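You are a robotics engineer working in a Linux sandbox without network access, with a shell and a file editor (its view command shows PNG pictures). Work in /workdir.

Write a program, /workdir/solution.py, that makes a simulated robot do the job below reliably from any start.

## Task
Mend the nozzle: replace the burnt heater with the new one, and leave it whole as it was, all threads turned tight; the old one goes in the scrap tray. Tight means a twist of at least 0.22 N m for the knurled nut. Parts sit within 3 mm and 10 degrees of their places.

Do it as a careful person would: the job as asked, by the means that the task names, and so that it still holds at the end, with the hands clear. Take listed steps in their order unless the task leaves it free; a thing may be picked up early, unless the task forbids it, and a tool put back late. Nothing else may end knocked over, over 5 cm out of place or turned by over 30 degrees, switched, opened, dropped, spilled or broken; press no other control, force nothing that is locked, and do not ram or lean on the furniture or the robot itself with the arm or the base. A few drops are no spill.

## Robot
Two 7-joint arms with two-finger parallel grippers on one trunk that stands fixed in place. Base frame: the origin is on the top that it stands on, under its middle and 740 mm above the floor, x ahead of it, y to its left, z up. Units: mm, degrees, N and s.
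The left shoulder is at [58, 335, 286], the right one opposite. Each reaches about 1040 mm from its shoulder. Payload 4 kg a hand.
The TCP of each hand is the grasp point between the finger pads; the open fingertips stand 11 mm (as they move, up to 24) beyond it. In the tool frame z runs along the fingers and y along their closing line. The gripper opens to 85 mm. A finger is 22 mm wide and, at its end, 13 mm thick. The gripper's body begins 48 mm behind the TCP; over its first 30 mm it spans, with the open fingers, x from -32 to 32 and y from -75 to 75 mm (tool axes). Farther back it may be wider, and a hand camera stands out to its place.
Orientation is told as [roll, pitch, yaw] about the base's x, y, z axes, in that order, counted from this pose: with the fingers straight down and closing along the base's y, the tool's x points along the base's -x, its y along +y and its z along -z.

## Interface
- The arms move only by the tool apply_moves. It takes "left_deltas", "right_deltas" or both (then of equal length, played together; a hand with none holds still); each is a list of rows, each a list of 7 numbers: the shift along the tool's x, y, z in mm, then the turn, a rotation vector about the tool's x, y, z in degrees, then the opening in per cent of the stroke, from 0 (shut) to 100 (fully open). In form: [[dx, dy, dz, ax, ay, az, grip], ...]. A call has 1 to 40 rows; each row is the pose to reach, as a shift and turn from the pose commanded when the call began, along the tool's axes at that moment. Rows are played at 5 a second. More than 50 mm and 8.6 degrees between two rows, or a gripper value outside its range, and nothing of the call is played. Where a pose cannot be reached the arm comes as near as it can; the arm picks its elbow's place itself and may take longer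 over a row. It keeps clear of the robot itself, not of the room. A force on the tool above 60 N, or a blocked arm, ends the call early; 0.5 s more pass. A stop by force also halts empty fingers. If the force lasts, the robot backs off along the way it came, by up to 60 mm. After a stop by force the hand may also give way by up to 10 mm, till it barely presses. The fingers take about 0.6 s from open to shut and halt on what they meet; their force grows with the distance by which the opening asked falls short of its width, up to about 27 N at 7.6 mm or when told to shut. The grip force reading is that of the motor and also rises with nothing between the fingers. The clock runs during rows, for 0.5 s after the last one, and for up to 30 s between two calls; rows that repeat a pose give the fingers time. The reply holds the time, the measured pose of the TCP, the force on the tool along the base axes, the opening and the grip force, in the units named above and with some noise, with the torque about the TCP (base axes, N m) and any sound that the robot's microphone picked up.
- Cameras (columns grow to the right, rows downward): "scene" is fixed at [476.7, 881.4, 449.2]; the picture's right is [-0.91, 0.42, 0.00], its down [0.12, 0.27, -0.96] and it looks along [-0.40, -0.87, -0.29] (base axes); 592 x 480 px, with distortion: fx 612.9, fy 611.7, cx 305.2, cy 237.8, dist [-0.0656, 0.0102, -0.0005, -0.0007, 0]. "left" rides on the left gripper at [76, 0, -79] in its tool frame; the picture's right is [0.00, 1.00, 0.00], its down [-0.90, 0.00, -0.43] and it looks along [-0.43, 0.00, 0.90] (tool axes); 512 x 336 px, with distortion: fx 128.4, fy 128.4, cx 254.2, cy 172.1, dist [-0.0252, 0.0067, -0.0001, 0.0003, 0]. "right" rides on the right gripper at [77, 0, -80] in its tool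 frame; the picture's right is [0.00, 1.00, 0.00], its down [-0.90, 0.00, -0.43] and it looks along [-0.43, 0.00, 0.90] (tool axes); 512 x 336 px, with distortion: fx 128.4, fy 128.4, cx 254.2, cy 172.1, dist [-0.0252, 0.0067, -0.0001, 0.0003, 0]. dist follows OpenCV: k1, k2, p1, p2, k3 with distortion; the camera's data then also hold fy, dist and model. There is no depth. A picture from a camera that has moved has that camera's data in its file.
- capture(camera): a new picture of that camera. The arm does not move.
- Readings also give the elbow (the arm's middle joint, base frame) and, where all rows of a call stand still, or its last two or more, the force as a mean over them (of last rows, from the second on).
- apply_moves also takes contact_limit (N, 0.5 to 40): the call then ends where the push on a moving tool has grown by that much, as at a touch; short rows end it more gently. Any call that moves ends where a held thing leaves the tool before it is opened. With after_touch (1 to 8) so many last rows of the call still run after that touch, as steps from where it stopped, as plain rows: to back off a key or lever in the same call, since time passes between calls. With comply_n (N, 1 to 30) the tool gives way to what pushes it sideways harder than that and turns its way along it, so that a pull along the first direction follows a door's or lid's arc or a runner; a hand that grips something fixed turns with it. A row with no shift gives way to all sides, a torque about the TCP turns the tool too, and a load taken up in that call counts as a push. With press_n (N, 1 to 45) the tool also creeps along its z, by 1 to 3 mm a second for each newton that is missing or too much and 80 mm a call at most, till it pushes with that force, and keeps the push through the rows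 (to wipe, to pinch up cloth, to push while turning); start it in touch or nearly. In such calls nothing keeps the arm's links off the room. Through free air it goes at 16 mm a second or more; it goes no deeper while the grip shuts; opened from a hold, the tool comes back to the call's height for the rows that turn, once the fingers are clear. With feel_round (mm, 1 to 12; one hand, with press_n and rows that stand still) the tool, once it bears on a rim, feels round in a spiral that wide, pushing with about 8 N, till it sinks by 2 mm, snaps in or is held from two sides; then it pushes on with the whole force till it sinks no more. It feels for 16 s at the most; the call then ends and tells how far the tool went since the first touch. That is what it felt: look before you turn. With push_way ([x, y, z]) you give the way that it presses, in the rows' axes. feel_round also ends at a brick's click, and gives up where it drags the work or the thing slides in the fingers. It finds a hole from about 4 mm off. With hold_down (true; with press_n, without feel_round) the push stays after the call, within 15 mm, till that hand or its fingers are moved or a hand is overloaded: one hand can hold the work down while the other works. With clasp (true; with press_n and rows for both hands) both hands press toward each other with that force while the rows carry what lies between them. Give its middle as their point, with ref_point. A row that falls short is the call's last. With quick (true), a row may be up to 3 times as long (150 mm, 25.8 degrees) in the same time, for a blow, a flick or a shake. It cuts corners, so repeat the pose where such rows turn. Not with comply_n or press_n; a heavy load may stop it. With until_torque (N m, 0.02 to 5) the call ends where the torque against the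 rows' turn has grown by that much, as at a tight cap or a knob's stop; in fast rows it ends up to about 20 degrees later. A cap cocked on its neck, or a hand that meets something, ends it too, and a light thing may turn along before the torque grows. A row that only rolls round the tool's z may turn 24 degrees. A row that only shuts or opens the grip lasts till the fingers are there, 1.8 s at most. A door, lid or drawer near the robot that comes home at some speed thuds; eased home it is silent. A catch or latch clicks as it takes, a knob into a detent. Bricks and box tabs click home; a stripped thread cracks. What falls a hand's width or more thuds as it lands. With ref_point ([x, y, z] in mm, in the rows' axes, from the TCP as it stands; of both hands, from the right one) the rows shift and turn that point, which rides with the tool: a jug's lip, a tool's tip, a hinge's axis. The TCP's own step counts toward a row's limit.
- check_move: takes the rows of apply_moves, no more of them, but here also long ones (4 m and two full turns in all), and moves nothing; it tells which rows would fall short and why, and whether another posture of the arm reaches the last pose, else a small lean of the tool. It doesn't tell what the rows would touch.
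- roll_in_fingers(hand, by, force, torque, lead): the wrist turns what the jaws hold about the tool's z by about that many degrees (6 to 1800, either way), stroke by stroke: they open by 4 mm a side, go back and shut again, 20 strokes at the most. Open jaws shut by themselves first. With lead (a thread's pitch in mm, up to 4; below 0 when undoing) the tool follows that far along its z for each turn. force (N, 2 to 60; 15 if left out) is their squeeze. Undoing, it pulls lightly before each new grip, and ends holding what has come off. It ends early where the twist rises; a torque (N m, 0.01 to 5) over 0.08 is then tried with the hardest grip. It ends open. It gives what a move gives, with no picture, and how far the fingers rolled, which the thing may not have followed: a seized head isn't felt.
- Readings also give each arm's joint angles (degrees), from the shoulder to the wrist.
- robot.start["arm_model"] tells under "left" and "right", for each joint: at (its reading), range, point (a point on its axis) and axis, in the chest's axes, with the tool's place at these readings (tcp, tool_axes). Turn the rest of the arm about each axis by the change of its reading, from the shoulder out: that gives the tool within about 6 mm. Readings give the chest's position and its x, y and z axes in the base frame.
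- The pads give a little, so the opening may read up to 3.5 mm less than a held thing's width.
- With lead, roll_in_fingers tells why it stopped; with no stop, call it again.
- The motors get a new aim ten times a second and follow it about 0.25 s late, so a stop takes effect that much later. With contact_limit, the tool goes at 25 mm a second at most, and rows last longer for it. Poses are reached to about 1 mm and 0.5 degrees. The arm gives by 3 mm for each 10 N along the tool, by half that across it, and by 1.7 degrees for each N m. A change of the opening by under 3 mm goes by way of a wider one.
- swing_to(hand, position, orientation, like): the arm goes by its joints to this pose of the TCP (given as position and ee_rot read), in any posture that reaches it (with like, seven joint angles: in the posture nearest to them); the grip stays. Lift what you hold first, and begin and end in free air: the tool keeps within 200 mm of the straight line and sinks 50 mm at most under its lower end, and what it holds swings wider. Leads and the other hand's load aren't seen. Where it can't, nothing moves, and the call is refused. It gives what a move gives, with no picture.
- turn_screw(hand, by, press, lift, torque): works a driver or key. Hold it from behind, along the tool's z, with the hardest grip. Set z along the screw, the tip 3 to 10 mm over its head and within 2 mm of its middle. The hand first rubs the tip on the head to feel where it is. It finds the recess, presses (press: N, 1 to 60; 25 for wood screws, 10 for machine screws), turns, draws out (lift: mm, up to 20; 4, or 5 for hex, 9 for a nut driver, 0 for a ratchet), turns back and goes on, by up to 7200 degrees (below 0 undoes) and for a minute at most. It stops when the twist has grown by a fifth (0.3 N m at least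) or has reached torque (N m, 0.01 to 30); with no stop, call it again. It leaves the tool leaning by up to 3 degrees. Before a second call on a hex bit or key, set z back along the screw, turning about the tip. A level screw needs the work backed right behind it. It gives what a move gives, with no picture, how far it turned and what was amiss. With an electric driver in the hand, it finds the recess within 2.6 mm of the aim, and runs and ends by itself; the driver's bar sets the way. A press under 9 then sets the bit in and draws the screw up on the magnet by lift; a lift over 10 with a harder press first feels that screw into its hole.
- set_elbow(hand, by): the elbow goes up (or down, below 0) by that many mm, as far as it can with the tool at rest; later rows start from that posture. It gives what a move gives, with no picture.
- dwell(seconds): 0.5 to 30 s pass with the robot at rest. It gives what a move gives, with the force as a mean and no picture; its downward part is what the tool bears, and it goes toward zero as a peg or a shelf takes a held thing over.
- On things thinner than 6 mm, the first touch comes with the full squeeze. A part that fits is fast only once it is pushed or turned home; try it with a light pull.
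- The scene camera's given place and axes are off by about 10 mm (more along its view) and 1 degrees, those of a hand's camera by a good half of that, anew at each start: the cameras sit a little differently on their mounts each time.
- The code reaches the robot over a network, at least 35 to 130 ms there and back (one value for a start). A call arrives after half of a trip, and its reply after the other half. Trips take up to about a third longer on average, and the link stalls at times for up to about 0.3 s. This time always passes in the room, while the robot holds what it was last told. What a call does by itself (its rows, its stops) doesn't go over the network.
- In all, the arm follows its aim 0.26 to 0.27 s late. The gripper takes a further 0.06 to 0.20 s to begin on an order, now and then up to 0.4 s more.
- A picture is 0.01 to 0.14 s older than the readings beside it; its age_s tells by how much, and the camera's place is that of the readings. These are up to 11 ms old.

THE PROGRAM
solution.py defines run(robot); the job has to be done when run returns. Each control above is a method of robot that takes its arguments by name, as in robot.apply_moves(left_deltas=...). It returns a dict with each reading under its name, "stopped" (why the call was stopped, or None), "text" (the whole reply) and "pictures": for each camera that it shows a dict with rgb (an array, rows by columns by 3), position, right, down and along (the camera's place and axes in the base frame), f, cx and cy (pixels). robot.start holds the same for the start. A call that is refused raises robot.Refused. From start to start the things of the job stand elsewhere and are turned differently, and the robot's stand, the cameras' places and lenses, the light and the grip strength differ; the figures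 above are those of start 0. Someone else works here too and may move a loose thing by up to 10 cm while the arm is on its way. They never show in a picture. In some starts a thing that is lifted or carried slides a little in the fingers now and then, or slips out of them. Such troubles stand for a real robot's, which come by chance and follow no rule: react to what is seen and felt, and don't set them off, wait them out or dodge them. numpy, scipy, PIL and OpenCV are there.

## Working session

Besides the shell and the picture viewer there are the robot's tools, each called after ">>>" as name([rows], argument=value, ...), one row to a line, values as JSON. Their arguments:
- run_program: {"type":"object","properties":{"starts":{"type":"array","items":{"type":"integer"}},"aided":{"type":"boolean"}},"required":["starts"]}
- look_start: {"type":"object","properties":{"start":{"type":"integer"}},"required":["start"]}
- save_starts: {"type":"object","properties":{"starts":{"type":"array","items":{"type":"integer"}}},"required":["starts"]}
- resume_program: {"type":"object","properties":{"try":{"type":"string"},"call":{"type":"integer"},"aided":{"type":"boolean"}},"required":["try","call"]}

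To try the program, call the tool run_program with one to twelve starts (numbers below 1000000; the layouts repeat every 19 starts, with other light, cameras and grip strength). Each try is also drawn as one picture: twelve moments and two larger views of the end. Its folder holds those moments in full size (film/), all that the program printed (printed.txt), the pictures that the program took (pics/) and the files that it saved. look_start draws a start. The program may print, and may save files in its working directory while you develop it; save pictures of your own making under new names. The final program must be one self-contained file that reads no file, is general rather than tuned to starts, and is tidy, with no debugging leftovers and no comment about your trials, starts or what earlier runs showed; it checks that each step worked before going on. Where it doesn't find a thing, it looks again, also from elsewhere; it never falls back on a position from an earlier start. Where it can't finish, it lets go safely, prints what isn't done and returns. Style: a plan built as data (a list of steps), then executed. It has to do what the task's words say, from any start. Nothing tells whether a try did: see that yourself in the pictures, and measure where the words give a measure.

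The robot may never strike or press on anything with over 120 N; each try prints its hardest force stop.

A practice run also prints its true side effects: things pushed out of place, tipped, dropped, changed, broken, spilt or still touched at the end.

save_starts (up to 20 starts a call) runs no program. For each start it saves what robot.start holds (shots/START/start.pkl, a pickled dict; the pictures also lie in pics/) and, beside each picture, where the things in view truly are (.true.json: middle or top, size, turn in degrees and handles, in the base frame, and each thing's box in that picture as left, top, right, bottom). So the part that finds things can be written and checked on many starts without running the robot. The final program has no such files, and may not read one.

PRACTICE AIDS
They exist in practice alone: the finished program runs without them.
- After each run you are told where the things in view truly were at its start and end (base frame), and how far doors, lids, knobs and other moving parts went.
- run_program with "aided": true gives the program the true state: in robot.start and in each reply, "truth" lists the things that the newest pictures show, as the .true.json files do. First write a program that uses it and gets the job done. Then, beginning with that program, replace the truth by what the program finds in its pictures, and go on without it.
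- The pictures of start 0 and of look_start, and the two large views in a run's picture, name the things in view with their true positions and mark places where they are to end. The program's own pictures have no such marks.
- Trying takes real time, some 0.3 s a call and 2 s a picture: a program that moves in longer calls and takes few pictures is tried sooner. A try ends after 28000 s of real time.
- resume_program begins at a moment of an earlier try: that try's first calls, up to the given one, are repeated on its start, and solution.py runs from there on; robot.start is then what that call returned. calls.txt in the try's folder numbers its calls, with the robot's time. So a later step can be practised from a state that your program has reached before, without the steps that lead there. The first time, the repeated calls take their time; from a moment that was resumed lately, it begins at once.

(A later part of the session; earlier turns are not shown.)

```bash
cd /workdir && cat src/b_vision.py src/c_things.py
```

```text
# ---------------------------------------------------------------- pictures

def ramp(values, low, high):
    return np.clip((values - low) / (high - low), 0, 1)


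class View:
    """A picture, sorted by colour, with its camera's pose and what of the robot may block its sight."""

    def __init__(self, camera, picture, mount, blockers):
        self.camera, self.picture, self.blockers = camera, picture, blockers
        frame = at(*picture['position'])
        frame[:3, :3] = np.transpose([picture[axis] for axis in ('right', 'down', 'along')])
        self.frame = frame @ mount
        rgb = picture['rgb'].astype(np.float32)
        self.rgb = rgb / np.median(rgb[:len(rgb) // 2 + 20].reshape(-1, 3), 0).clip(20)
        red, green, blue = cv2.split(self.rgb)
        bright = self.rgb.max(-1)
        shades = {'blue': blue - np.maximum(red, green),
                  'red': red - np.maximum(green, blue) - np.maximum(green - blue, 0),
                  'yellow': np.minimum(red, green) - blue}
        self.maps = {name: ramp(shade / (bright + 0.15), 0.1, 0.3) for name, shade in shades.items()}
        self.maps['black'] = ramp(bright, 0.65, 0.4)
        self.maps['white'] = 2 * self.rgb.min(-1)
        self.maps['dark'] = -2 * np.log(self.rgb.mean(-1) + 0.05)

    def pixels(self, points):
        """Columns and rows of points given in the camera's frame, and which of them are in the picture."""
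        picture, depth = self.picture, np.maximum(points[..., 2], 1)
        k1, k2, p1, p2, k3 = (float(k) for k in picture['dist'])
        x, y = points[..., 0] / depth, points[..., 1] / depth
        r2 = np.minimum(x * x + y * y, 9)
        stretch = 1 + r2 * (k1 + r2 * (k2 + r2 * k3))
        u = float(picture['f']) * (x * stretch + 2 * p1 * x * y + p2 * (r2 + 2 * x * x)) + float(picture['cx'])
        v = float(picture['fy']) * (y * stretch + 2 * p2 * x * y + p1 * (r2 + 2 * y * y)) + float(picture['cy'])
        rows, columns = self.rgb.shape[:2]
        return u, v, (depth > 20) & (u > 1) & (u < columns - 2) & (v > 1) & (v < rows - 2)


def sample(image, pixels):
    u, v = (np.float32(along) for along in pixels[:2])
    return cv2.remap(image, u, v, cv2.INTER_LINEAR, borderMode=cv2.BORDER_REPLICATE)


def in_sight(eyes, points, solids):
    """Which points no solid hides from their eyes."""
    way = eyes - points
    steps = np.minimum.outer(np.r_[4:160:6, 160:700:18], norm(way) - 30)
    return np.min(distance_to(solids, points + steps[..., None] * unit(way)), 0) > -1.0


def blobs(views, colour, size, centre, reach):
    """Points at the centre's height where the views show a patch of a colour and size, the clearest first."""
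    steps = np.arange(-reach, reach + 1, 5.0)
    grid = centre + np.stack(np.broadcast_arrays(steps[:, None], steps, 0), -1)
    tint = 0.0
    for view in views:
        pixels = view.pixels(carry(np.linalg.inv(view.frame), grid))
        tint = tint + sample(view.maps[colour], pixels) * pixels[2]
    patch = cv2.GaussianBlur(tint, (0, 0), size / 8) - cv2.GaussianBlur(tint, (0, 0), size / 4)
    peaks = (patch == cv2.dilate(patch, np.ones((7, 7)))) & (patch > 0.02) & (norm(grid - centre) < reach)
    return grid[peaks][np.argsort(-patch[peaks])]


def tube_darkness(view, frame, radius, along, across):
    """What a view shows of a tube that lies along a frame's x, by place across, line on the tube and place along.

    Twelve lines lie on the near side of its wall, then two just inside its flanks and two just outside them.
    """
    _, y, z = place_of(np.linalg.inv(frame) @ view.frame) - radius * UP
    y, across = y - across[:, None], across[:, None]
    angles = np.arctan2(y, z) + np.arccos(radius / np.hypot(y, z)) * np.r_[np.linspace(-0.7, 0.7, 12), -1, 1, -1, 1]
    radii = radius + np.r_[np.zeros(12), -2, -2, 2, 2]
    section = np.stack([0 * angles, across + radii * np.sin(angles), radius + radii * np.cos(angles)], -1)
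    to_camera = np.linalg.inv(view.frame) @ frame
    points = np.float32(carry(to_camera, section.reshape(-1, 3)))[:, None] + np.float32(np.outer(along, to_camera[:3, 0]))
    return sample(view.maps['dark'], view.pixels(points)).reshape(len(across), 16, len(along))


# ---------------------------------------------------------------- matching shapes to pictures

Prism = namedtuple('Prism', 'pose rim normals height colour')
Model = namedtuple('Model', 'prisms hiding')


def round_prism(radius, bottom, top, colour, count=28):
    normals = spin('z', np.arange(count) * 360 / count)[:, :3, 0]
    return Prism(at(z=bottom), radius * normals, normals, top - bottom, colour)


def box_prism(low, high, colour, pose=np.eye(4), count=7):
    half, sides = np.subtract(high, low) / 2, spin('z', np.arange(0, 360, 90))[:, :3]
    rim = [(side[:, 0] + share * side[:, 1]) * half for side in sides for share in np.linspace(-0.8, 0.8, count)]
    return Prism(pose @ at(*(low + half)[:2], low[2]), np.array(rim), sides[..., 0].repeat(count, 0), 2 * half[2], colour)


def edges(prism, eyes):
    """For each eye: points on a prism's edges, unit steps outwards across the sight, and the edges' kinds.

    The kind is the number of faces seen at the edge: 0 for a hidden one, 1 on the outline and 2 inside it.
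    A prism without height is a shape on a surface, seen from above only.
    """
    eyes = eyes[:, None]
    side_seen = (dot(eyes - prism.rim, prism.normals) > 0).astype(int) * bool(prism.height)
    along = np.cross(UP, prism.normals)
    pieces = [(prism.rim + prism.height * UP, along, side_seen + (eyes[..., 2] > prism.height))]
    if prism.height:
        pieces.append((prism.rim, along, side_seen + (eyes[..., 2] < 0)))
    radius = norm(prism.rim)
    if np.ptp(radius) < 0.01 and prism.height > 20:
        distance = np.maximum(norm(eyes[..., :2]), radius[0])
        turn = np.arctan2(eyes[..., 1], eyes[..., 0]) + np.repeat([1, -1], 5) * np.arccos(radius[0] / distance)
        flanks = radius[0] * np.stack([np.cos(turn), np.sin(turn), 0 * turn], -1)
        pieces.append((flanks + np.tile(np.linspace(0.1, 0.9, 5), 2)[:, None] * prism.height * UP, UP,
                       (distance > radius[0] + 9) + np.zeros(10, int)))
    kinds = np.hstack([kind for *_, kind in pieces])
    points, along = (np.hstack([np.broadcast_to(piece[k], piece[2].shape + (3,)) for piece in pieces]) for k in (0, 1))
    across = unit(np.cross(points - eyes, along))
    return points, across * np.sign(dot(across, points - prism.height / 2 * UP))[..., None], kinds


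def match(model, poses, view, solids, scale=0.0, by_colour=0.0, mounts=np.eye(4)):
    """How well a model agrees with a view at each pose: the summed agreement of its edge points, and their weight.

    Each point compares the picture a step (scale, in mm) inside the edge with that a step outside,
    by plain contrast and, to the share by_colour, by the prism's colour. Solids hide points as for the first pose.
    """
    total = weight = np.zeros(len(poses))
    solids = solids + placed(model.hiding, poses[0]) + view.blockers
    for prism in model.prisms:
        to_camera = np.linalg.inv(view.frame @ mounts) @ poses @ prism.pose
        eyes = place_of(np.linalg.inv(to_camera))
        points, outward, kinds = edges(prism, eyes)
        if not kinds.any():
            continue
        step = outward * np.maximum(scale, 0.8 * to_camera[:, 2, 3] / view.picture['f'])[:, None, None]
        inner, outer = view.pixels(carry(to_camera, points - step)), view.pixels(carry(to_camera, points + step))
        first = poses[0] @ prism.pose
        weights = np.array([0, 1, 0.5 * (1 - by_colour)])[kinds] * outer[2]
        weights *= in_sight(carry(first, eyes[:1]), carry(first, points[0]), solids)
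        contrast = norm(sample(view.rgb, inner) - sample(view.rgb, outer))
        agreement = contrast / (contrast + 0.25)
        if prism.colour and by_colour:
            tint = sample(view.maps[prism.colour], inner) - sample(view.maps[prism.colour], outer)
            agreement += by_colour * (kinds == 1) * (np.clip(tint, -1, 1) - agreement)
        total, weight = total + np.sum(weights * agreement, -1), weight + np.sum(weights, -1)
    return np.array([total, weight])


def climb(score, spread, rounds, count):
    """Search for the best offsets by sampling ever more narrowly round the best ones so far.

    score(offsets, progress) rates the rows of offsets; the first row is the present guess.
    """
    chance, mean, cover = np.random.default_rng(0), np.zeros(len(spread)), np.diag(np.square(spread))
    weights = np.log((count // 4 + 1) / np.arange(1, count // 4 + 1))
    weights /= weights.sum()
    for progress in np.linspace(0, 1, rounds):
        steps = chance.multivariate_normal(0 * mean, cover, count // 2)
        steps = np.vstack([0 * mean, steps, -steps])
        best = steps[np.argsort(-score(mean + steps, progress))[:len(weights)]]
        mean, cover = mean + weights @ best, 0.3 * cover + 0.7 * (weights * best.T) @ best
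    return mean


def fit(model, pose, views, solids, doubt, about, mount_doubt=(0,) * 6):
    """Refine a pose, and the mount of the views' camera. Returns both.

    The doubts tell how far each may be off, as a shift and a turn: the pose in the frame given as about.
    """
    spread = np.r_[doubt, mount_doubt].astype(float)
    free = np.count_nonzero(spread)

    def moved(offsets):
        return about @ twist(offsets[..., :6]) @ np.linalg.inv(about) @ pose, twist(offsets[..., 6:])

    def score(offsets, progress):
        poses, mounts = moved(offsets)
        scale = 1.2 * max(*doubt[:3], *mount_doubt[:3]) * max(0, 1 - 2 * progress) ** 1.5
        by_colour = float(np.interp(progress, (0.3, 0.6), (0.8, 0)))
        agreement = sum(match(model, poses, view, solids, scale, by_colour, mounts)[0] for view in views)
        return agreement - 0.25 * np.sum(np.square(offsets / np.maximum(spread, 1e-3)), -1)

    return moved(climb(score, spread, 8 + 3 * free, 22 * free))


def rating(model, pose, views, solids, mount=np.eye(4), by_colour=0.5):
    """How clearly the views show a model at a pose, from 0 to 1; it counts for less when little is in sight."""
    total, weight = sum(match(model, pose[None], view, solids, 1.5, by_colour, mount) for view in views)[:, 0]
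    return total / (weight + 6)


def find(model, stances, views, solids, floor, origin, reach, comb_at=None):
    """Search within reach of an origin for a model that rests in one of the stances. Returns its rating and pose.

    It is tried at patches of its colour and, if a point comb_at is given, everywhere round that.
    floor tells the height of the ground at a point.
    """
    body = model.prisms[0]
    size, to_middle = norm(body.rim).mean(), body.pose @ at(z=body.height / 2)
    middles = place_of(stances @ to_middle)
    shifts = size / 4 * np.array([(x, y, 0) for x in (0, -1, 1, -2, 2) for y in (0, -1, 1, -2, 2)])

    def free(points):
        return [point for point in points if distance_to(solids, point + floor(point) * UP) > 0]

    hints = []
    if body.colour:
        hints += free(blobs(views, body.colour, size, np.r_[origin[:2], middles[0, 2]], reach)[:40])[:10]
    if comb_at is not None:
        grid = 1.25 * size * np.array([(x, y, 0) for x in range(-9, 10) for y in range(-9, 10)])
        hints += free(np.r_[comb_at[:2], middles[0, 2]] + grid[norm(grid) < 160])
    guesses, recent = [], views if comb_at is None else views[-3:]
    for hint in hints:
        poses = np.concatenate(at(*(hint + shifts[:, None] - middles).T[:2], floor(hint)) @ stances[:, None])
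        totals = sum(match(model, poses, view, solids, size / 5, 0.8)[0] for view in recent)
        totals *= distance_to(solids, place_of(poses @ to_middle)) > min(size, body.height) / 3
        guesses.append((totals.max(), poses[np.argmax(totals)]))
    found = [(0.0, None)]
    for _, pose in sorted(guesses, key=lambda guess: -guess[0])[:3]:
        middle = at(*place_of(pose @ to_middle))
        pose, _ = fit(model, pose, views, solids, (size / 6, size / 6, 0, 0, 0, 7 * (len(stances) > 1)), middle)
        if not body.colour or rating(Model([body], model.hiding), pose, views, solids, by_colour=1.0) > 0.1:
            found.append((rating(model, pose, views, solids), pose))
    return max(found, key=lambda guess: guess[0])


# ---------------------------------------------------------------- the things of the job

POST_TOP = 152.0
PLATE, TRAY, TRAY_FLOOR = (50.0, 60.0, 12.0), (75.0, 60.0, 30.0), 4.0
PLUG_REACH = 44.0
HOLE_ROWS, SLOT_PLAY, KEY_HEIGHT = (35.5, 47.0), 24.0, 26.0
PITCH, THREAD_TURN, NUT_HOME = 1.5, 1470.0, 119.0


class Thing:
    """A thing on the bench: how it looks, how it may rest, the solids to keep clear of, and where it is."""

    def __init__(self, name, model, shape, place='bench', clarity=0.3):
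        self.name, self.model, self.shape, self.place = name, model, shape, place
        self.clarity = clarity  # the least rating at which it counts as seen
        self.stances = at(yaw=np.arange(0, 360, 15))
        self.pose, self.lost = None, True

    @property
    def fallen(self):
        return self.pose is not None and bool(self.pose[2, 2] < 0.5)

    def middle(self, pose):
        body = self.model.prisms[0]
        return place_of(pose @ body.pose @ at(z=body.height / 2))


def nozzle():
    """The post on its blue plate, x towards the fork that takes the heater's plug."""
    plate = (-PLATE[0], -PLATE[1], 0), PLATE
    flange, fork = drum(at(), 29, 0, 50), block(at(), (0, -14, 42), (42, 14, 66))
    stack = [drum(at(), 25.5, 50, 118), drum(at(), 18.5, 119, 135), drum(at(), 11, 135, POST_TOP)]
    model = Model([box_prism(*plate, 'blue'), round_prism(25.8, 110, 118.6, 'red', 36)], [flange, fork] + stack)
    return Thing('nozzle', model, [block(at(), *plate), flange, fork, drum(at(), 15, 0, POST_TOP)], 'post')


def scrap_tray():
    x, y, z = TRAY
    walls = [block(at(yaw=turn), (long - 4, -short, 0), (long, short, z))
             for turn, long, short in ((0, x, y), (90, y, x), (180, x, y), (270, y, x))]
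    return Thing('scrap tray', Model([box_prism((-x, -y, 0), TRAY, 'red')], []), walls)


def leaflet():
    """The leaning board with its blue picture, and the stores behind it; the origin is mid-foot, y points back."""
    face = spin('x', 62)
    model = Model([box_prism((65, 18, 0), (188, 125, 0), 'blue', face),
                   box_prism((-210, 0, 0), (210, 297, 0), 'white', face, 9)], [])
    shape = [block(face, (-216, 0, -40), (216, 306, 6)), block(at(), (-216, 0, 0), (216, 200, 10)),
             block(at(), (-600, 150, 0), (600, 500, 270))]
    return Thing('leaflet', model, shape, clarity=0.21)


class Part(Thing):
    """A round part that fits over the post. Its pose is the middle of its foot, x towards its plug or slot."""

    def __init__(self, name, radius, bore, height, seat, colour, key='', plug_colour='', place='post'):
        rim = height - 1.2  # the edges are rounded
        self.radius, self.height, self.seat, self.key = radius, height, seat, key
        if colour:
            top = [round_prism(bore, rim, rim, '', 20)]
        else:  # bare steel shows by its bright rim
            top = [round_prism(bore, rim, rim, 'dark'), round_prism(radius - 0.2, rim, rim, 'white')]
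        bottom = [prism._replace(pose=self.end_over_end(at()) @ prism.pose) for prism in top]
        model = Model([round_prism(radius - 0.2, 0, rim, colour), *top, *bottom], [])
        plug = [block(at(), (0, -8, 3), (PLUG_REACH, 8, 19))] * (key == 'plug')
        super().__init__(name, model, [drum(at(), radius, 0, height)] + plug, place, 0.3 if colour else 0.4)
        self.plug_colour, self.seated, self.tumbled = plug_colour, place == 'post', False
        self.leeway = 6.0 if key == 'plug' or name == 'nut' else 11.0  # less than the height of its lowest catch
        self.reach = PLUG_REACH if plug else radius
        self.stances = np.array([at(), *(self.lying(at(yaw=yaw)) for yaw in range(0, 180, 15) if colour)])

    def lying(self, spot):
        """The pose of the part on its side at a spot, its top towards the spot's x."""
        return spot @ at(z=self.radius) @ spin('y', 90) @ at(z=-self.height / 2)

    def opening(self, grip=FINGERS_DOWN):
        """How wide the fingers open to come round the part for a grip; less so where it may lie close to something."""
        span = self.height if abs(grip[2, 1]) > 0.5 else 2 * self.radius
        return span + (14 if self.fallen or self.tumbled else 22)

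    def balls(self, pose):
        """Balls that cover the part at a pose."""
        around = [(x * self.radius / 2, y * self.radius / 2, z) for x in (-1, 1) for y in (-1, 1)
                  for z in (6, self.height - 6)]
        points = around + [(PLUG_REACH - 10, 0, 10)] * (self.key == 'plug')
        return np.c_[carry(pose, points), np.full(len(points), 12.0)]

    def plug_face(self, pose):
        """Model of that face of the plug which looks up at a pose."""
        face = max(at(z=11) @ spin('x', (0, 90, 180, 270)), key=lambda face: (pose @ face)[2, 2])
        return Model([box_prism((22, -8, 8), (37, 8, 8), self.plug_colour, face, 5)], [drum(at(), 21.5, 0, 50)])

    def end_over_end(self, pose):
        return pose @ at(z=self.height) @ spin('x', 180)

    def grip(self, tilt):
        """Tool pose that holds the part when it stands at the origin, the camera looking along x."""
        tip = fingertip(2 * self.radius)
        lowest = max(POST_TOP - 43 - tip - self.seat - 8 * abs(np.sin(np.radians(tilt))), 1.8)
        edge = 11.0 if tilt >= 0 else -11.0
        return tool_pose(edge * np.cos(np.radians(2 * tilt)), 0, lowest, 0, tilt) @ at(edge, 0, -tip)

    def fallen_frame(self):
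        """Upright frame in which a quarter turn about y, from x to z, brings the fallen part nearer to standing."""
        x, y, _ = self.pose[:3, 0 if self.pose[2, 2] < -0.5 else 2]
        return at(*self.middle(self.pose), np.degrees(np.arctan2(y, x)))

    def fallen_grip(self, turn, tilt):
        """Tool pose, in the frame of the fallen part, that holds it across near its upper end, or else by both ends."""
        from_end, beyond = min(13, self.height / 2), 8
        if turn % 180 and self.pose[2, 2] > -0.5:
            from_end, beyond = self.height / 2, 18 - self.radius
        point = place_of(self.pose @ at(z=from_end if self.pose[2, 2] < -0.5 else self.height - from_end))
        tool = tool_pose(*point, yaw_of(self.fallen_frame()) + turn, tilt) @ at(z=beyond - fingertip(2 * self.radius))
        return np.linalg.inv(self.pose) @ tool

    def stance_after(self, turn):
        """The pose of the fallen part when it has been turned by 0 or 90 degrees and rests at the origin."""
        stance = spin('y', -turn) @ np.linalg.inv(self.fallen_frame()) @ self.pose
        return raised(stance, self.height / 2 if abs(stance[2, 2]) > 0.5 else self.radius)


def things_of_the_job():
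    things = [nozzle(), scrap_tray(), leaflet(),
              Part('nut', 18.5, 12.6, 15.0, NUT_HOME + PITCH * THREAD_TURN / 360, 'yellow'),
              Part('ring', 26.0, 12.6, 9.0, 110.0, 'red'),
              Part('guard', 26.0, 21.8, 60.0, 50.0, '', 'slot'),
              Part('burnt heater', 20.5, 15.5, 50.0, 50.0, 'black', 'plug'),
              Part('new heater', 20.5, 15.5, 50.0, 50.0, 'yellow', 'plug', 'white', 'bench')]
    return {thing.name: thing for thing in things}
```

```bash
cd /workdir && cat dev/flip.py; echo ------; cat dev/p8.py; echo -----; cat dev/tq.py; echo -----; cat dev/build.sh; echo ----; cat dev/ed.py; echo ----; cat dev/lg.sh
```

```text
src=open('/workdir/dev/fake.py').read(); exec(src[:src.index("if __name__")])
import io,contextlib
for s in map(int,sys.argv[1:]):
    Arm.pose=POSE; J,r=setup(s); B=J.bench
    with contextlib.redirect_stdout(io.StringIO()):
        for title,step,*args in PLAN[1:14]: attempt(J,step,args,4)
        J.bring('nut','post'); J.reach_nut(J.stroke_yaws()[0]); J.undone=1470; J.pull_off(); J.upside_down(B.worker); J.recover()
    def locate(th,around,insist): th.lost=False; th.tumbled=False
    J.eyes.locate=locate; t=time.time(); moves=[]; put=Job.put
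    def put2(m): moves.append('%s %s %.0f t%.0f>%.0f %s'%(m.arm.name[0],m.place,m.score,tool_numbers(m.arm.aim)[4],tool_numbers(m.goal@m.grip)[4],place_of(np.linalg.inv(B.post)@m.goal)[:2])); put(J,m)
    J.put=put2
    ok=attempt(J,Job.bring,('nut','post'),2)
    print(s,ok,'%.0fs'%(time.time()-t),' | '.join(moves),flush=True)
------

def flip(J):
    nut=J.nut; nut.lost=True; nut.tumbled=True; J.eyes.look_afresh('left'); J.seek('nut'); nut.pose=nut.end_over_end(nut.pose)
def check(J):
    arm=J.bench.worker; J.eyes.look_afresh(arm.name); log('NUT',SPY.truth['knurled nut'])
PLAN[8:]=[('flip',flip),('screw',Job.screw_on),('check',check),('w',Job.withdraw)]
PATIENCE=800
-----

_st=Job.stroke
def stroke(s,start,turns,until=None):
    u=s.undone; r=_st(s,start,turns,until)
    if until and (r or until>0.4):
        s.eyes.look_afresh(s.bench.worker.name); log('TQ   until',until,'turned %.0f'%(s.undone-u),bool(r),'w',s.bench.worker.width,'f',s.bench.worker.reading('finger_force'),'nut',SPY.truth['knurled nut']['yaw'])
    return r
Job.stroke=stroke
-----
#!/bin/bash
# build.sh final|shadow [extra dev files]
cd /workdir
case $1 in
final) cat src/*.py > solution.py;;
shadow) cat src/*.py dev/logx.py dev/shadow.py ${@:2} > solution.py;;
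esac
python -c "import ast;ast.parse(open('solution.py').read())"
----
def sub(f,a,b,n=1):
    f='/workdir/'+(f if '.' in f else 'src/'+f+'.py'); s=open(f).read(); assert s.count(a)>=1,(f,a); assert n==0 or s.count(a)==n,(f,a,s.count(a)); open(f,'w').write(s.replace(a,b))
def between(f,a,b,new):
    f='/workdir/'+(f if '.' in f else 'src/'+f+'.py'); s=open(f).read(); i=s.index(a); j=s.index(b,i) if b else len(s); open(f,'w').write(s[:i]+new+s[j:])
----
#!/bin/bash
# lg.sh run [width]: the log without plain moves
grep -vE '^   #[0-9]+ (apply|swing|set_e)[^S]*$|^   #[0-9]+ snap' /workdir/runs/$1*/log.txt | sed -E "s/'name': '[a-z ]*', //; s/'size': [^]]*\], //; s/, 'foot_top_z[^}]*//; s/  +/ /g; s/\{'head pan[^}]*\}//; s/'(centre|yaw|tilt)': //g; s/\.0([],}])/\1/g; s/ F\[[^]]*\]//; s/^ #[0-9]+ check \(row [0-9]+: ([^;(]*).*/ check \1/; s/ [0-9.]+s$//" | uniq -c | sed -E 's/^ +1 //' | cut -c1-${2:-210}
```

```bash
cd /workdir && cat src/a_geom.py src/d_arm.py
```

```text
"""Mend the nozzle: swap its burnt heater for the new one and put it together again.

Lengths are in mm, angles in degrees, and poses are 4 x 4 matrices in the robot's base frame.
"""
from collections import namedtuple
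from itertools import islice, product, takewhile

import cv2
import numpy as np
from scipy.ndimage import uniform_filter1d
from scipy.spatial.transform import Rotation


class Trouble(Exception):
    """A step did not work out."""


# ---------------------------------------------------------------- geometry

UP = np.array([0, 0, 1.0])


def spin(axis, degrees):
    """Rotation about 'x', 'y' or 'z' as a pose; an array of angles gives an array of poses."""
    angle = np.radians(degrees)
    i, j = {'x': (1, 2), 'y': (2, 0), 'z': (0, 1)}[axis]
    pose = np.tile(np.eye(4), np.shape(angle) + (1, 1))
    pose[..., i, i] = pose[..., j, j] = np.cos(angle)
    pose[..., j, i] = np.sin(angle)
    pose[..., i, j] = -np.sin(angle)
    return pose


def at(x=0.0, y=0.0, z=0.0, yaw=0.0):
    """Upright pose at a point; arrays give an array of poses."""
    x, y, z, yaw = np.broadcast_arrays(x, y, z, yaw)
    pose = spin('z', yaw)
    pose[..., :3, 3] = np.stack([x, y, z], -1)
    return pose


def twist(step):
    """Pose from a shift and a rotation vector; rows of them give an array of poses."""
    step = np.asarray(step, float)
    pose = at(*step.T[:3])
    pose[..., :3, :3] = Rotation.from_rotvec(step[..., 3:], degrees=True).as_matrix()
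    return pose


def step_between(start, end):
    """Shift and rotation vector that lead from one pose to another, in the first one's axes."""
    relative = np.linalg.inv(start) @ end
    return np.r_[relative[:3, 3], Rotation.from_matrix(relative[:3, :3]).as_rotvec(degrees=True)]


def carry(pose, points):
    """Points given in a pose's frame, in the base frame."""
    return np.asarray(points, float) @ np.swapaxes(pose[..., :3, :3], -1, -2) + pose[..., None, :3, 3]


def place_of(pose):
    return pose[..., :3, 3]


def yaw_of(pose):
    """Heading of a pose, taken from its y axis so that a tilt about that axis leaves it alone."""
    return np.degrees(np.arctan2(-pose[..., 0, 1], pose[..., 1, 1]))


def raised(pose, height):
    return at(z=height) @ pose


def wrap(degrees):
    return (degrees + 180.0) % 360.0 - 180.0


def norm(vectors):
    return np.sqrt(dot(vectors, vectors))


def unit(vectors):
    return vectors / np.maximum(norm(vectors), 1e-9)[..., None]


def dot(a, b):
    return np.einsum('...i,...i->...', a, b)


def tool_pose(x, y, z, yaw, tilt=0.0):
    """Tool pointing down, its camera looking towards yaw; tilt leans the wrist that way."""
    return at(x, y, z, yaw) @ spin('y', tilt + 180.0)


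def tool_numbers(pose):
    """The inverse of tool_pose."""
    level = spin('z', -yaw_of(pose)) @ pose
    return np.r_[place_of(pose), yaw_of(pose), np.degrees(np.arctan2(-level[0, 2], -level[2, 2]))]


Solid = namedtuple('Solid', 'pose half radius')


def block(pose, low, high):
    low, high = np.array(low, float), np.array(high, float)
    return Solid(pose @ at(*(low + high) / 2), (high - low) / 2, 0.0)


def drum(pose, radius, bottom, top):
    return Solid(pose @ at(z=(bottom + top) / 2), np.array([0, 0, (top - bottom) / 2]), radius)


def rod(start, end, radius):
    start, end = np.array(start, float), np.array(end, float)
    x, y, z = end - start
    pose = at(*start, np.degrees(np.arctan2(y, x))) @ spin('y', np.degrees(np.arctan2(np.hypot(x, y), z)))
    return drum(pose, radius, 0, norm(end - start))


def placed(solids, pose):
    return [solid._replace(pose=pose @ solid.pose) for solid in solids]


def distance_to(solids, points):
    """Distance from each point to the nearest solid, negative inside."""
    def corner(a, b):
        return np.sqrt(np.maximum(a, 0) ** 2 + np.maximum(b, 0) ** 2) + np.minimum(np.maximum(a, b), 0)

    poses, half, radius = (np.array(column, np.float32) for column in zip(*solids))
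    frames = np.linalg.inv(poses)
    flat = np.reshape(points, (-1, 3)).astype(np.float32).T
    x, y, z = (np.abs(frames[:, k, :3] @ flat + frames[:, k, 3:]) - half[:, k, None] for k in range(3))
    return corner(corner(x, y) - radius[:, None], z).min(0).reshape(np.shape(points)[:-1])


# ---------------------------------------------------------------- the robot's body

STROKE = 85.0
UPPER_ARM, FOREARM, HAND = 420.8, 314.3, 309.5
FINGERS_DOWN, CAMERA = spin('y', 180.0), at(76, 0, -79)
MAST = [drum(at(), 48, 0, 95), block(at(), (-112, -30, 90), (70, 30, 116)),
        rod((0, 0, 110), (-190, 0, 1000), 19)]


def fingertip(width):
    """How far the fingertips stand beyond the TCP at this opening."""
    return 57.15 * np.sqrt(1 - (width / 114.3 - 0.103) ** 2) - 32.85


def hand_balls(width):
    """Balls (x, y, z, radius) in the tool frame that cover the hand at this opening."""
    tip, half = fingertip(width), width / 2
    finger = [(-5, half + 6, tip - 7, 8), (5, half + 6, tip - 7, 8), (0, half + 6, tip - 20, 13),
              (0, half + 9, tip - 35, 15), (0, half + 16, tip - 52, 19), (0, 57, -64, 29), (52, 22, -168, 26)]
    body = [(0, 0, -z, 43) for z in (88, 125, 165, 205, 245, 280)]
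    cameras = [(80, -14, -90, 22), (80, 14, -90, 22), (55, 0, -108, 14), (-38, 0, -100, 25)]
    return np.array(finger + [(x, -y, z, r) for x, y, z, r in finger] + body + cameras, float)


def posture(shoulder, poses, swivel=0.0):
    """Joint angles, elbows and wrists for tool poses, the elbow swung from upright by swivel."""
    side = np.sign(shoulder[1])
    wrist = place_of(poses) - HAND * poses[..., :3, 2]
    span = norm(wrist - shoulder)[..., None]
    out = (wrist - shoulder) / span
    up = unit(np.array([0, 0, 1.0]) - out[..., 2:] * out)
    up = np.cos(np.radians(swivel)) * up + np.sin(np.radians(swivel)) * np.cross(out, up)
    along = np.clip((UPPER_ARM ** 2 - FOREARM ** 2 + span ** 2) / (2 * span), -UPPER_ARM + 0.01, UPPER_ARM - 0.01)
    upper = along * out + np.sqrt(UPPER_ARM ** 2 - along ** 2) * up
    lower = wrist - shoulder - upper

    def aim(frame, direction, prefer):
        """Roll and bend that point a frame's z along a direction, the roll within 90 degrees of prefer."""
        x, y, z = np.moveaxis(np.einsum('...ji,...j->...i', frame[..., :3, :3], direction), -1, 0)
        roll, bend = np.degrees(np.arctan2(y, x)), np.degrees(np.arctan2(np.hypot(x, y), z))
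        flip = np.abs(wrap(roll - prefer)) > 90 if prefer is not None else False
        roll, bend = wrap(roll + 180 * flip), np.where(flip, -bend, bend)
        return frame @ spin('z', roll) @ spin('y', bend), roll, bend

    frame, q1, q2 = aim(np.eye(4), upper, np.degrees(np.arctan2(out[..., 1], out[..., 0])))
    frame, q3, q4 = aim(frame, lower, None)
    frame, q5, q6 = aim(frame, poses[..., :3, 2], 0.0)
    q7 = wrap(yaw_of(np.swapaxes(frame, -1, -2) @ poses) - 180)
    joints = np.stack([-side * q1, q2, side * q3, q4, side * q5, q6, side * q7], -1)
    return joints, shoulder + upper, wrist


def joint_room(joints):
    """Degrees left to the nearest joint's comfortable limit, or to where the elbow or the wrist would bend backwards."""
    limits = np.array([165, 100, 165, 143, 165, 112, 150])
    wrist_bend = joints[..., 5] * np.cos(np.radians(joints[..., 4]))
    return np.min([np.min(limits - np.abs(joints), -1), joints[..., 3] - 20, wrist_bend - 8], 0)


def arm_solids(shoulder, elbow, tool):
    wrist = place_of(tool @ at(z=-HAND))
    joints = [drum(at(*point), radius, -radius, radius) for point, radius in ((elbow, 62), (wrist, 52))]
    return joints + [rod(shoulder, elbow, 52), rod(elbow, wrist, 48), drum(tool, 45, -HAND, -60)]


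def finger_solids(tool, width):
    tip, half = fingertip(width), width / 2
    finger = [block(at(), (-13, half - 1, tip - 45), (13, half + 15, tip + 2)),
              block(at(), (-21, half + 3, -60), (21, half + 35, tip - 36))]
    return placed(finger + placed(finger, at(yaw=180)) + [block(at(), (-32, -70, -80), (32, 70, -48))], tool)


def hand_solids(tool, width):
    return [block(tool, (-62, -75, -185), (105, 75, -45)),
            block(tool, (-15, -width / 2 - 25, -50), (15, width / 2 + 25, fingertip(width)))]


def pedestal(shoulder):
    foot = at(*shoulder[:2])
    return [drum(foot, 47, 0, 230), block(foot, (-56, -26, 0), (0, 26, 135)), drum(foot, 56, 230, 330)]


# ---------------------------------------------------------------- moving one arm

SWING_HEIGHT = 400.0
NO_ROUTE, FELL_SHORT = 'there is no clear way', 'the arm fell short'


def rows_between(start, end):
    """How many rows of a travel lie between poses given as polar numbers (see Arm.polar)."""
    out, around, up, turn, tilt = (end - start).T
    arc = np.maximum(start[..., 0], end[..., 0]) * np.radians(around)
    return np.maximum(np.sqrt(out ** 2 + up ** 2 + arc ** 2) / 30, np.hypot(around + turn, tilt) / 7.5)


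class Arm:
    """One arm: its readings, its commanded pose, the part it holds and that part's pose in the tool frame."""

    def __init__(self, robot, name, readings):
        self.robot, self.name, self.readings = robot, name, readings
        x, y, _ = robot.start['arm_model'][name]['point'][0]
        self.shoulder = np.array([x, y, 0.0]) + robot.start['chest position']
        self.side = np.sign(y)
        self.aim = self.pose
        self.opening = STROKE
        self.part = self.hold = None

    def reading(self, what):
        return np.array(self.readings[f'{self.name}_{what}'], float)

    @property
    def pose(self):
        pose = at(*self.reading('position'))
        pose[:3, :3] = Rotation.from_euler('xyz', self.reading('ee_rot'), degrees=True).as_matrix()
        return pose @ FINGERS_DOWN

    @property
    def width(self):
        return float(self.reading('grip_width'))

    @property
    def load(self):
        return [self.part.balls(self.hold)] if self.part else []

    @property
    def clear_width(self):
        """The opening for looking round."""
        return self.width if self.part else 65.0

    @property
    def wound_up(self):
        """Whether the wrist is bent backwards or the upper arm rolled over; a swing brings them round again."""
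        joints = self.reading('joint angles')
        return joints[5] < 0 or abs(joints[2]) > 110

    def grips(self, part):
        if part.fallen:
            return self.width > 0.55 * min(2 * part.radius, part.height)
        return -5 < self.width - 2 * part.radius < 2.5

    def rest_pose(self):
        return tool_pose(-30, self.side * 670, 450, 180 + self.side * 90)

    def high_poses(self):
        """Poses high over the bench, from its middle round to the arm's rest."""
        return [tool_pose(330, self.side * 100, SWING_HEIGHT, 180 - self.side * 10),
                tool_pose(330, self.side * 450, SWING_HEIGHT, 180 + self.side * 10), self.rest_pose()]

    def rows(self, poses, openings):
        percent = np.clip(np.broadcast_to(openings, len(poses)) / STROKE * 100, 0, 100)
        rows, turn = [], np.zeros(3)
        for pose, grip in zip(poses, percent):
            shift, short = np.split(step_between(self.aim, pose), 2)
            turn = min(short, short - 360 * unit(short), key=lambda way: norm(way - turn))
            rows.append(np.r_[shift, turn, grip].tolist())
        return {f'{self.name}_deltas': rows}

    def play(self, poses, openings=None, **options):
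        """Run through the poses, one row each. Returns why the robot stopped early, or None."""
        openings = np.broadcast_to(self.opening if openings is None else openings, len(poses))
        for first in range(0, len(poses), 40):
            batch, grips = poses[first:first + 40], openings[first:first + 40]
            reply = self.robot.apply_moves(**self.rows(batch, grips), **options)
            self.readings.update(reply)
            stopped, self.opening = reply['stopped'], float(grips[-1])
            miss, distance = step_between(batch[-1], self.pose), norm(place_of(batch[-1] - self.aim))
            if not stopped and (norm(miss[:3]) > 5 + distance / 50 or norm(miss[3:]) > 4):
                stopped = FELL_SHORT
            if stopped:
                self.aim = self.aim_after_stop(batch, stopped)
                return stopped
            self.aim = batch[-1]
        return None

    def aim_after_stop(self, poses, why):
        if "row's line" not in why:
            return self.pose
        ends = np.concatenate([[self.aim], poses])
        start, leg = place_of(ends[:-1]), np.diff(place_of(ends), axis=0)
        share = np.clip(dot(place_of(self.pose) - start, leg) / np.maximum(dot(leg, leg), 1e-9), 0, 1)
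        row = np.argmin(norm(start + share[:, None] * leg - place_of(self.pose)))
        return ends[row] @ twist(step_between(ends[row], ends[row + 1]) * share[row])

    def line(self, goal, mm=30.0, degrees=8.0):
        step = step_between(self.aim, goal)
        count = int(np.ceil(max(norm(step[:3]) / mm, norm(step[3:]) / degrees, 1)))
        return [self.aim @ twist(step * k / count) for k in range(1, count + 1)]

    def go(self, goal, mm=30.0, **options):
        """Straight move. Returns why the robot stopped early, or None."""
        return self.play(self.line(goal, mm), **options)

    def touch_down(self, goal):
        """Go down to a pose, and a little beyond, till something touches. Returns how far above the pose that is."""
        start = self.aim[2, 3] - goal[2, 3]
        heights = np.r_[np.arange(start - 2, 9, -5.0), np.arange(min(start - 1, 8), -15, -2.0)]
        if self.play(at(z=heights) @ goal, contact_limit=5) == FELL_SHORT:
            raise Trouble(f'the {self.name} arm cannot go down there')
        return self.pose[2, 3] - goal[2, 3]

    def press(self, poses, **options):
        """Run through the poses while pushing down lightly. Returns why the robot stopped early, or None."""
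        self.readings.update(self.robot.apply_moves(**self.rows(poses, self.opening), press_n=5, **options))
        self.aim = self.pose
        return self.readings['stopped']

    def set_opening(self, width):
        self.play([self.aim] * 3, width)

    def let_go(self, width, retreat):
        self.part = None
        self.play([self.aim] * 3 + self.line(retreat, 15), width)

    def can_follow(self, poses, depth):
        """Whether the robot finds room for itself along the poses, and straight down from the last by a depth."""
        poses = [*poses[::-1][::len(poses) // 36 + 1][::-1], *raised(poses[-1], -depth * np.array([0.3, 0.6, 1]))]
        return 'fall short' not in self.robot.check_move(**self.rows(poses, self.opening))['text']

    def swing(self, goal):
        """Go by the joints to a pose, elbow up. Returns whether the arm got there."""
        angles = Rotation.from_matrix((goal @ FINGERS_DOWN)[:3, :3]).as_euler('xyz', degrees=True)
        try:
            reply = self.robot.swing_to(hand=self.name, position=place_of(goal).tolist(), orientation=angles.tolist(),
                                        like=posture(self.shoulder, goal)[0].tolist())
        except self.robot.Refused:
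            return False
        self.readings.update(reply)
        arrived = not reply['stopped'] and norm(place_of(self.pose) - place_of(goal)) < 8
        self.aim = goal if arrived else self.pose
        return arrived

    def room(self, poses, width, solids, load=()):
        """Margin at each tool pose: clearance beyond the least allowed, or room in the joints."""
        joints, elbow, wrist = posture(self.shoulder, poses)
        hand = np.vstack([hand_balls(width), *load])
        points = carry(poses, hand[:, :3])
        high = hand[:, 2] < -55
        bench = np.min(points[..., high, 2] - hand[high, 3], -1)
        share = np.linspace(0, 1, 7)[:, None]
        forearm = wrist[..., None, :] + share * (elbow - wrist)[..., None, :]
        upper_arm = elbow[..., None, :] + 0.7 * share * (self.shoulder - elbow)[..., None, :]
        points = np.concatenate([points, forearm], -2)
        gaps = distance_to(solids, points) - np.r_[hand[:, 3], np.full(7, 48)]
        others = [solid for solid in solids if norm((place_of(solid.pose) - self.shoulder)[:2]) > 40]
        clearance = np.minimum(np.min(gaps, -1), np.min(distance_to(others, upper_arm), -1) - 56)
        return np.minimum(np.minimum(clearance, bench - 8), 2 * joint_room(joints))

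    def polar(self, pose):
        """A tool pose as seen from the shoulder: distance, bearing, height, turn of the wrist and tilt."""
        x, y, z, yaw, tilt = tool_numbers(pose) - np.r_[self.shoulder[:2], 0, 0, 0]
        bearing = np.degrees(np.arctan2(y, x))
        return np.array([np.hypot(x, y), bearing, z, wrap(yaw - bearing - 180), tilt])

    def path(self, corners, step=1.0):
        """Tool poses along the legs between corners given as polar numbers, so many rows apart."""
        numbers = []
        for start, end in zip(corners, corners[1:]):
            count = int(np.ceil(rows_between(start, end) / step))
            numbers += [start + (end - start) * k / count for k in range(1, count + 1)]
        distance, bearing, z, turn, tilt = np.transpose(numbers or corners[-1:])
        x, y = self.shoulder[:2, None] + distance * [np.cos(np.radians(bearing)), np.sin(np.radians(bearing))]
        return tool_pose(x, y, z, bearing + 180 + turn, tilt)

    def routes(self, goal, width, solids):
        """Clear paths to a pose: plain ones over the top first, then those that a random search finds."""
        ends, load = np.array([self.aim, goal]), self.load
        room_at_ends = self.room(ends, width, solids, load)
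        start, end = self.polar(self.aim), self.polar(goal)

        def clear(*corners):
            poses = self.path(corners, 0.4)
            away = norm(place_of(poses[:, None] - ends))
            needed = np.minimum(np.min(np.minimum(room_at_ends - 1.5, 8) + 0.08 * away, -1), 18)
            return np.all(self.room(poses, width, solids, load) >= needed)

        def shortened(corners):
            skip = next(k for k in range(len(corners) - 1, 0, -1) if k == 1 or clear(corners[0], corners[k]))
            return corners[:1] + (shortened(corners[skip:]) if skip < len(corners) - 1 else corners[-1:])

        for level in min(start[2], end[2]) + np.array([0, 12, 35, 70, 110, 160, 220]):
            leave, reach = (np.r_[e[:2], max(e[2], level), e[3:]] for e in (start, end))
            upright = [np.r_[leave[:4], 0], np.r_[reach[:4], 0]]
            for between in [[], upright][:1 + (abs(start[4]) + abs(end[4]) > 5)]:
                if clear(start, leave, *between, reach, end):
                    yield self.path([start, leave, *between, reach, end])
        chance = np.random.default_rng(0)
        low, high = np.minimum(start, end) - (100, 20, 0, 60, 10), np.maximum(start, end) + (100, 20, 200, 60, 10)
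        trees = [[start]], [[end]]
        for k in range(1500):
            own, other = trees[k % 2], trees[1 - k % 2]
            target = chance.uniform(low, high)
            branch = own[np.argmin(rows_between(np.array([b[-1] for b in own]), target))]
            tip = branch[-1] + (target - branch[-1]) * min(1, chance.uniform(1, 6) / rows_between(branch[-1], target))
            if clear(branch[-1], tip):
                own.append(branch + [tip])
                twig = other[np.argmin(rows_between(np.array([b[-1] for b in other]), tip))]
                if clear(tip, twig[-1]):
                    yield self.path(shortened((own[-1] + twig[::-1])[::1 - 2 * (k % 2)]))
                    trees = [[start]], [[end]]

    def route(self, goal, solids, opening, depth):
        """A clear path that the robot can follow, to a pose from which it can go down by a depth; or None."""
        routes = islice(self.routes(goal, self.width if self.part else max(self.width, opening), solids), 6)
        return next((poses for poses in routes if self.can_follow(poses, depth)), None)

    def travel(self, goal, solids, opening, depth=0.0):
        """Go to a pose on such a path; empty fingers take the opening. Returns why it did not get there, or None."""
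        poses = self.route(goal, solids, opening, depth)
        if poses is None:
            return NO_ROUTE
        why = self.play(np.concatenate([poses[:-1], [goal, goal]]), self.opening if self.part else opening)
        sunk = posture(self.shoulder, goal)[1][2] - self.reading('elbow')[2]
        if not why and sunk > 60:
            self.readings.update(self.robot.set_elbow(hand=self.name, by=sunk))
        if np.abs(step_between(self.aim, self.pose)).max() > 2:
            self.aim = self.pose
        return why
```

```bash
cd /workdir && cat dev/fake.py
```

```text
# kinematic stand-in for the robot, with true poses for eyes: checks the job's logic and planning offline
exec(open('/workdir/dev/vlib.py').read())
TN={'scrap tray':'scrap tray','leaflet':'leaflet','nozzle':'knurled nut','new heater':'heater'}
def true_pose(T,n):
    t=T[TN[n]]
    if n=='scrap tray': return at(*t.get('top',t.get('centre'))[:2],0,t['yaw'])
    if n=='leaflet': return at(*t['centre'][:2],0,t['yaw'])@at(0,-96.5,0)
    return at(*t['centre'][:2],0,t['yaw']-90)@at(-11.5*(n=='new heater'))
class R:
    Refused=KeyError
def setup(s,verbose=False):
    d=SURVEY[s]; T=truth(d); r=R(); r.start=pickle.load(open(d+'/start.pkl','rb')); J=Job(r); J.rows=0; J.parks=[]; J.T=T
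    Arm.pose=property(lambda a:a.aim); Arm.width=property(lambda a:a.opening); Arm.grips=lambda a,p:True; Arm.can_follow=lambda *a:True
    def play(a,poses,openings=None,**k):
        a.rows(poses,0); a.aim=poses[-1]; J.rows+=len(poses)+2.5
        if openings is not None: a.opening=float(np.ravel(openings)[-1]) or 41.
        if 'until_torque' in k and J.undone<50: a.aim=poses[0]; return 'stop'
        if k.get('contact_limit')==5 and J.undone<1440: return 'stop'
    Arm.play=play; Arm.reading=lambda a,w,f=READING:np.array([0,0,999.]) if w=='elbow' else np.ones(7) if w=='joint angles' else f(a,w)
    for a in J.arms: a.aim=a.rest_pose()
    E=J.eyes
    class V: pass
    def look(c):
        v=V(); a=[a for a in J.arms if a.name==c][0]; v.frame=a.aim@CAMERA; E.views.append(v)
        if verbose and len(E.views)>1: print('  look',c,tool_numbers(a.aim))
    E.look=look
    def locate(th,around,insist): th.pose=true_pose(T,th.name) if th.pose is None else th.pose; th.lost=False; J.bench.ground+=[th.middle(th.pose)]*isinstance(th,Part)
    E.locate=locate; E.confirm=lambda th:True; E.check_hold=lambda a:None; E.with_plug=lambda *a:None
    E.measure_nozzle=lambda c:E.mounts.update({c:0})
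    def lower(a,g): a.aim=g@np.linalg.inv(a.hold); J.rows+=25; return 0
    J.lower=lower; J.feel_for_fork=lambda *a:None
    def td(a,g): a.aim=g; J.rows+=20; return 0
    Arm.touch_down=td
    put=J.put
    def put2(m):
        if verbose or m.score<6 or m.arm is not J.bench.worker: print('  ',m.arm.part.name,m.place,m.arm.name,'%.0f'%m.score,tool_numbers(m.arm.aim),tool_numbers(m.goal@m.grip))
        if m.place=='bench': J.parks.append('%s(%.0f,%.0f|%.0f)'%(m.arm.part.name[:2],*place_of(np.linalg.inv(J.bench.post)@m.goal)[:2],m.score))
        put(m)
    J.put=put2
    return J,r
np.set_printoptions(precision=0)
POSE=Arm.pose; READING=Arm.reading
if __name__=='__main__':
  for s in (map(int,sys.argv[1:]) if sys.argv[1:] else sorted(SURVEY)):
    Arm.pose=POSE; J,r=setup(s,len(sys.argv)>1); t=time.time()
    for title,step,*args in PLAN[1:]:
        if not attempt(J,step,args,4): print('FAIL',title); break
    print(s,J.bench.worker.name,J.bench.work_yaws[[0,-1]],J.bench.centre[:2],'rows',J.rows,'%.0fs'%(time.time()-t),*J.parks,flush=True)
```

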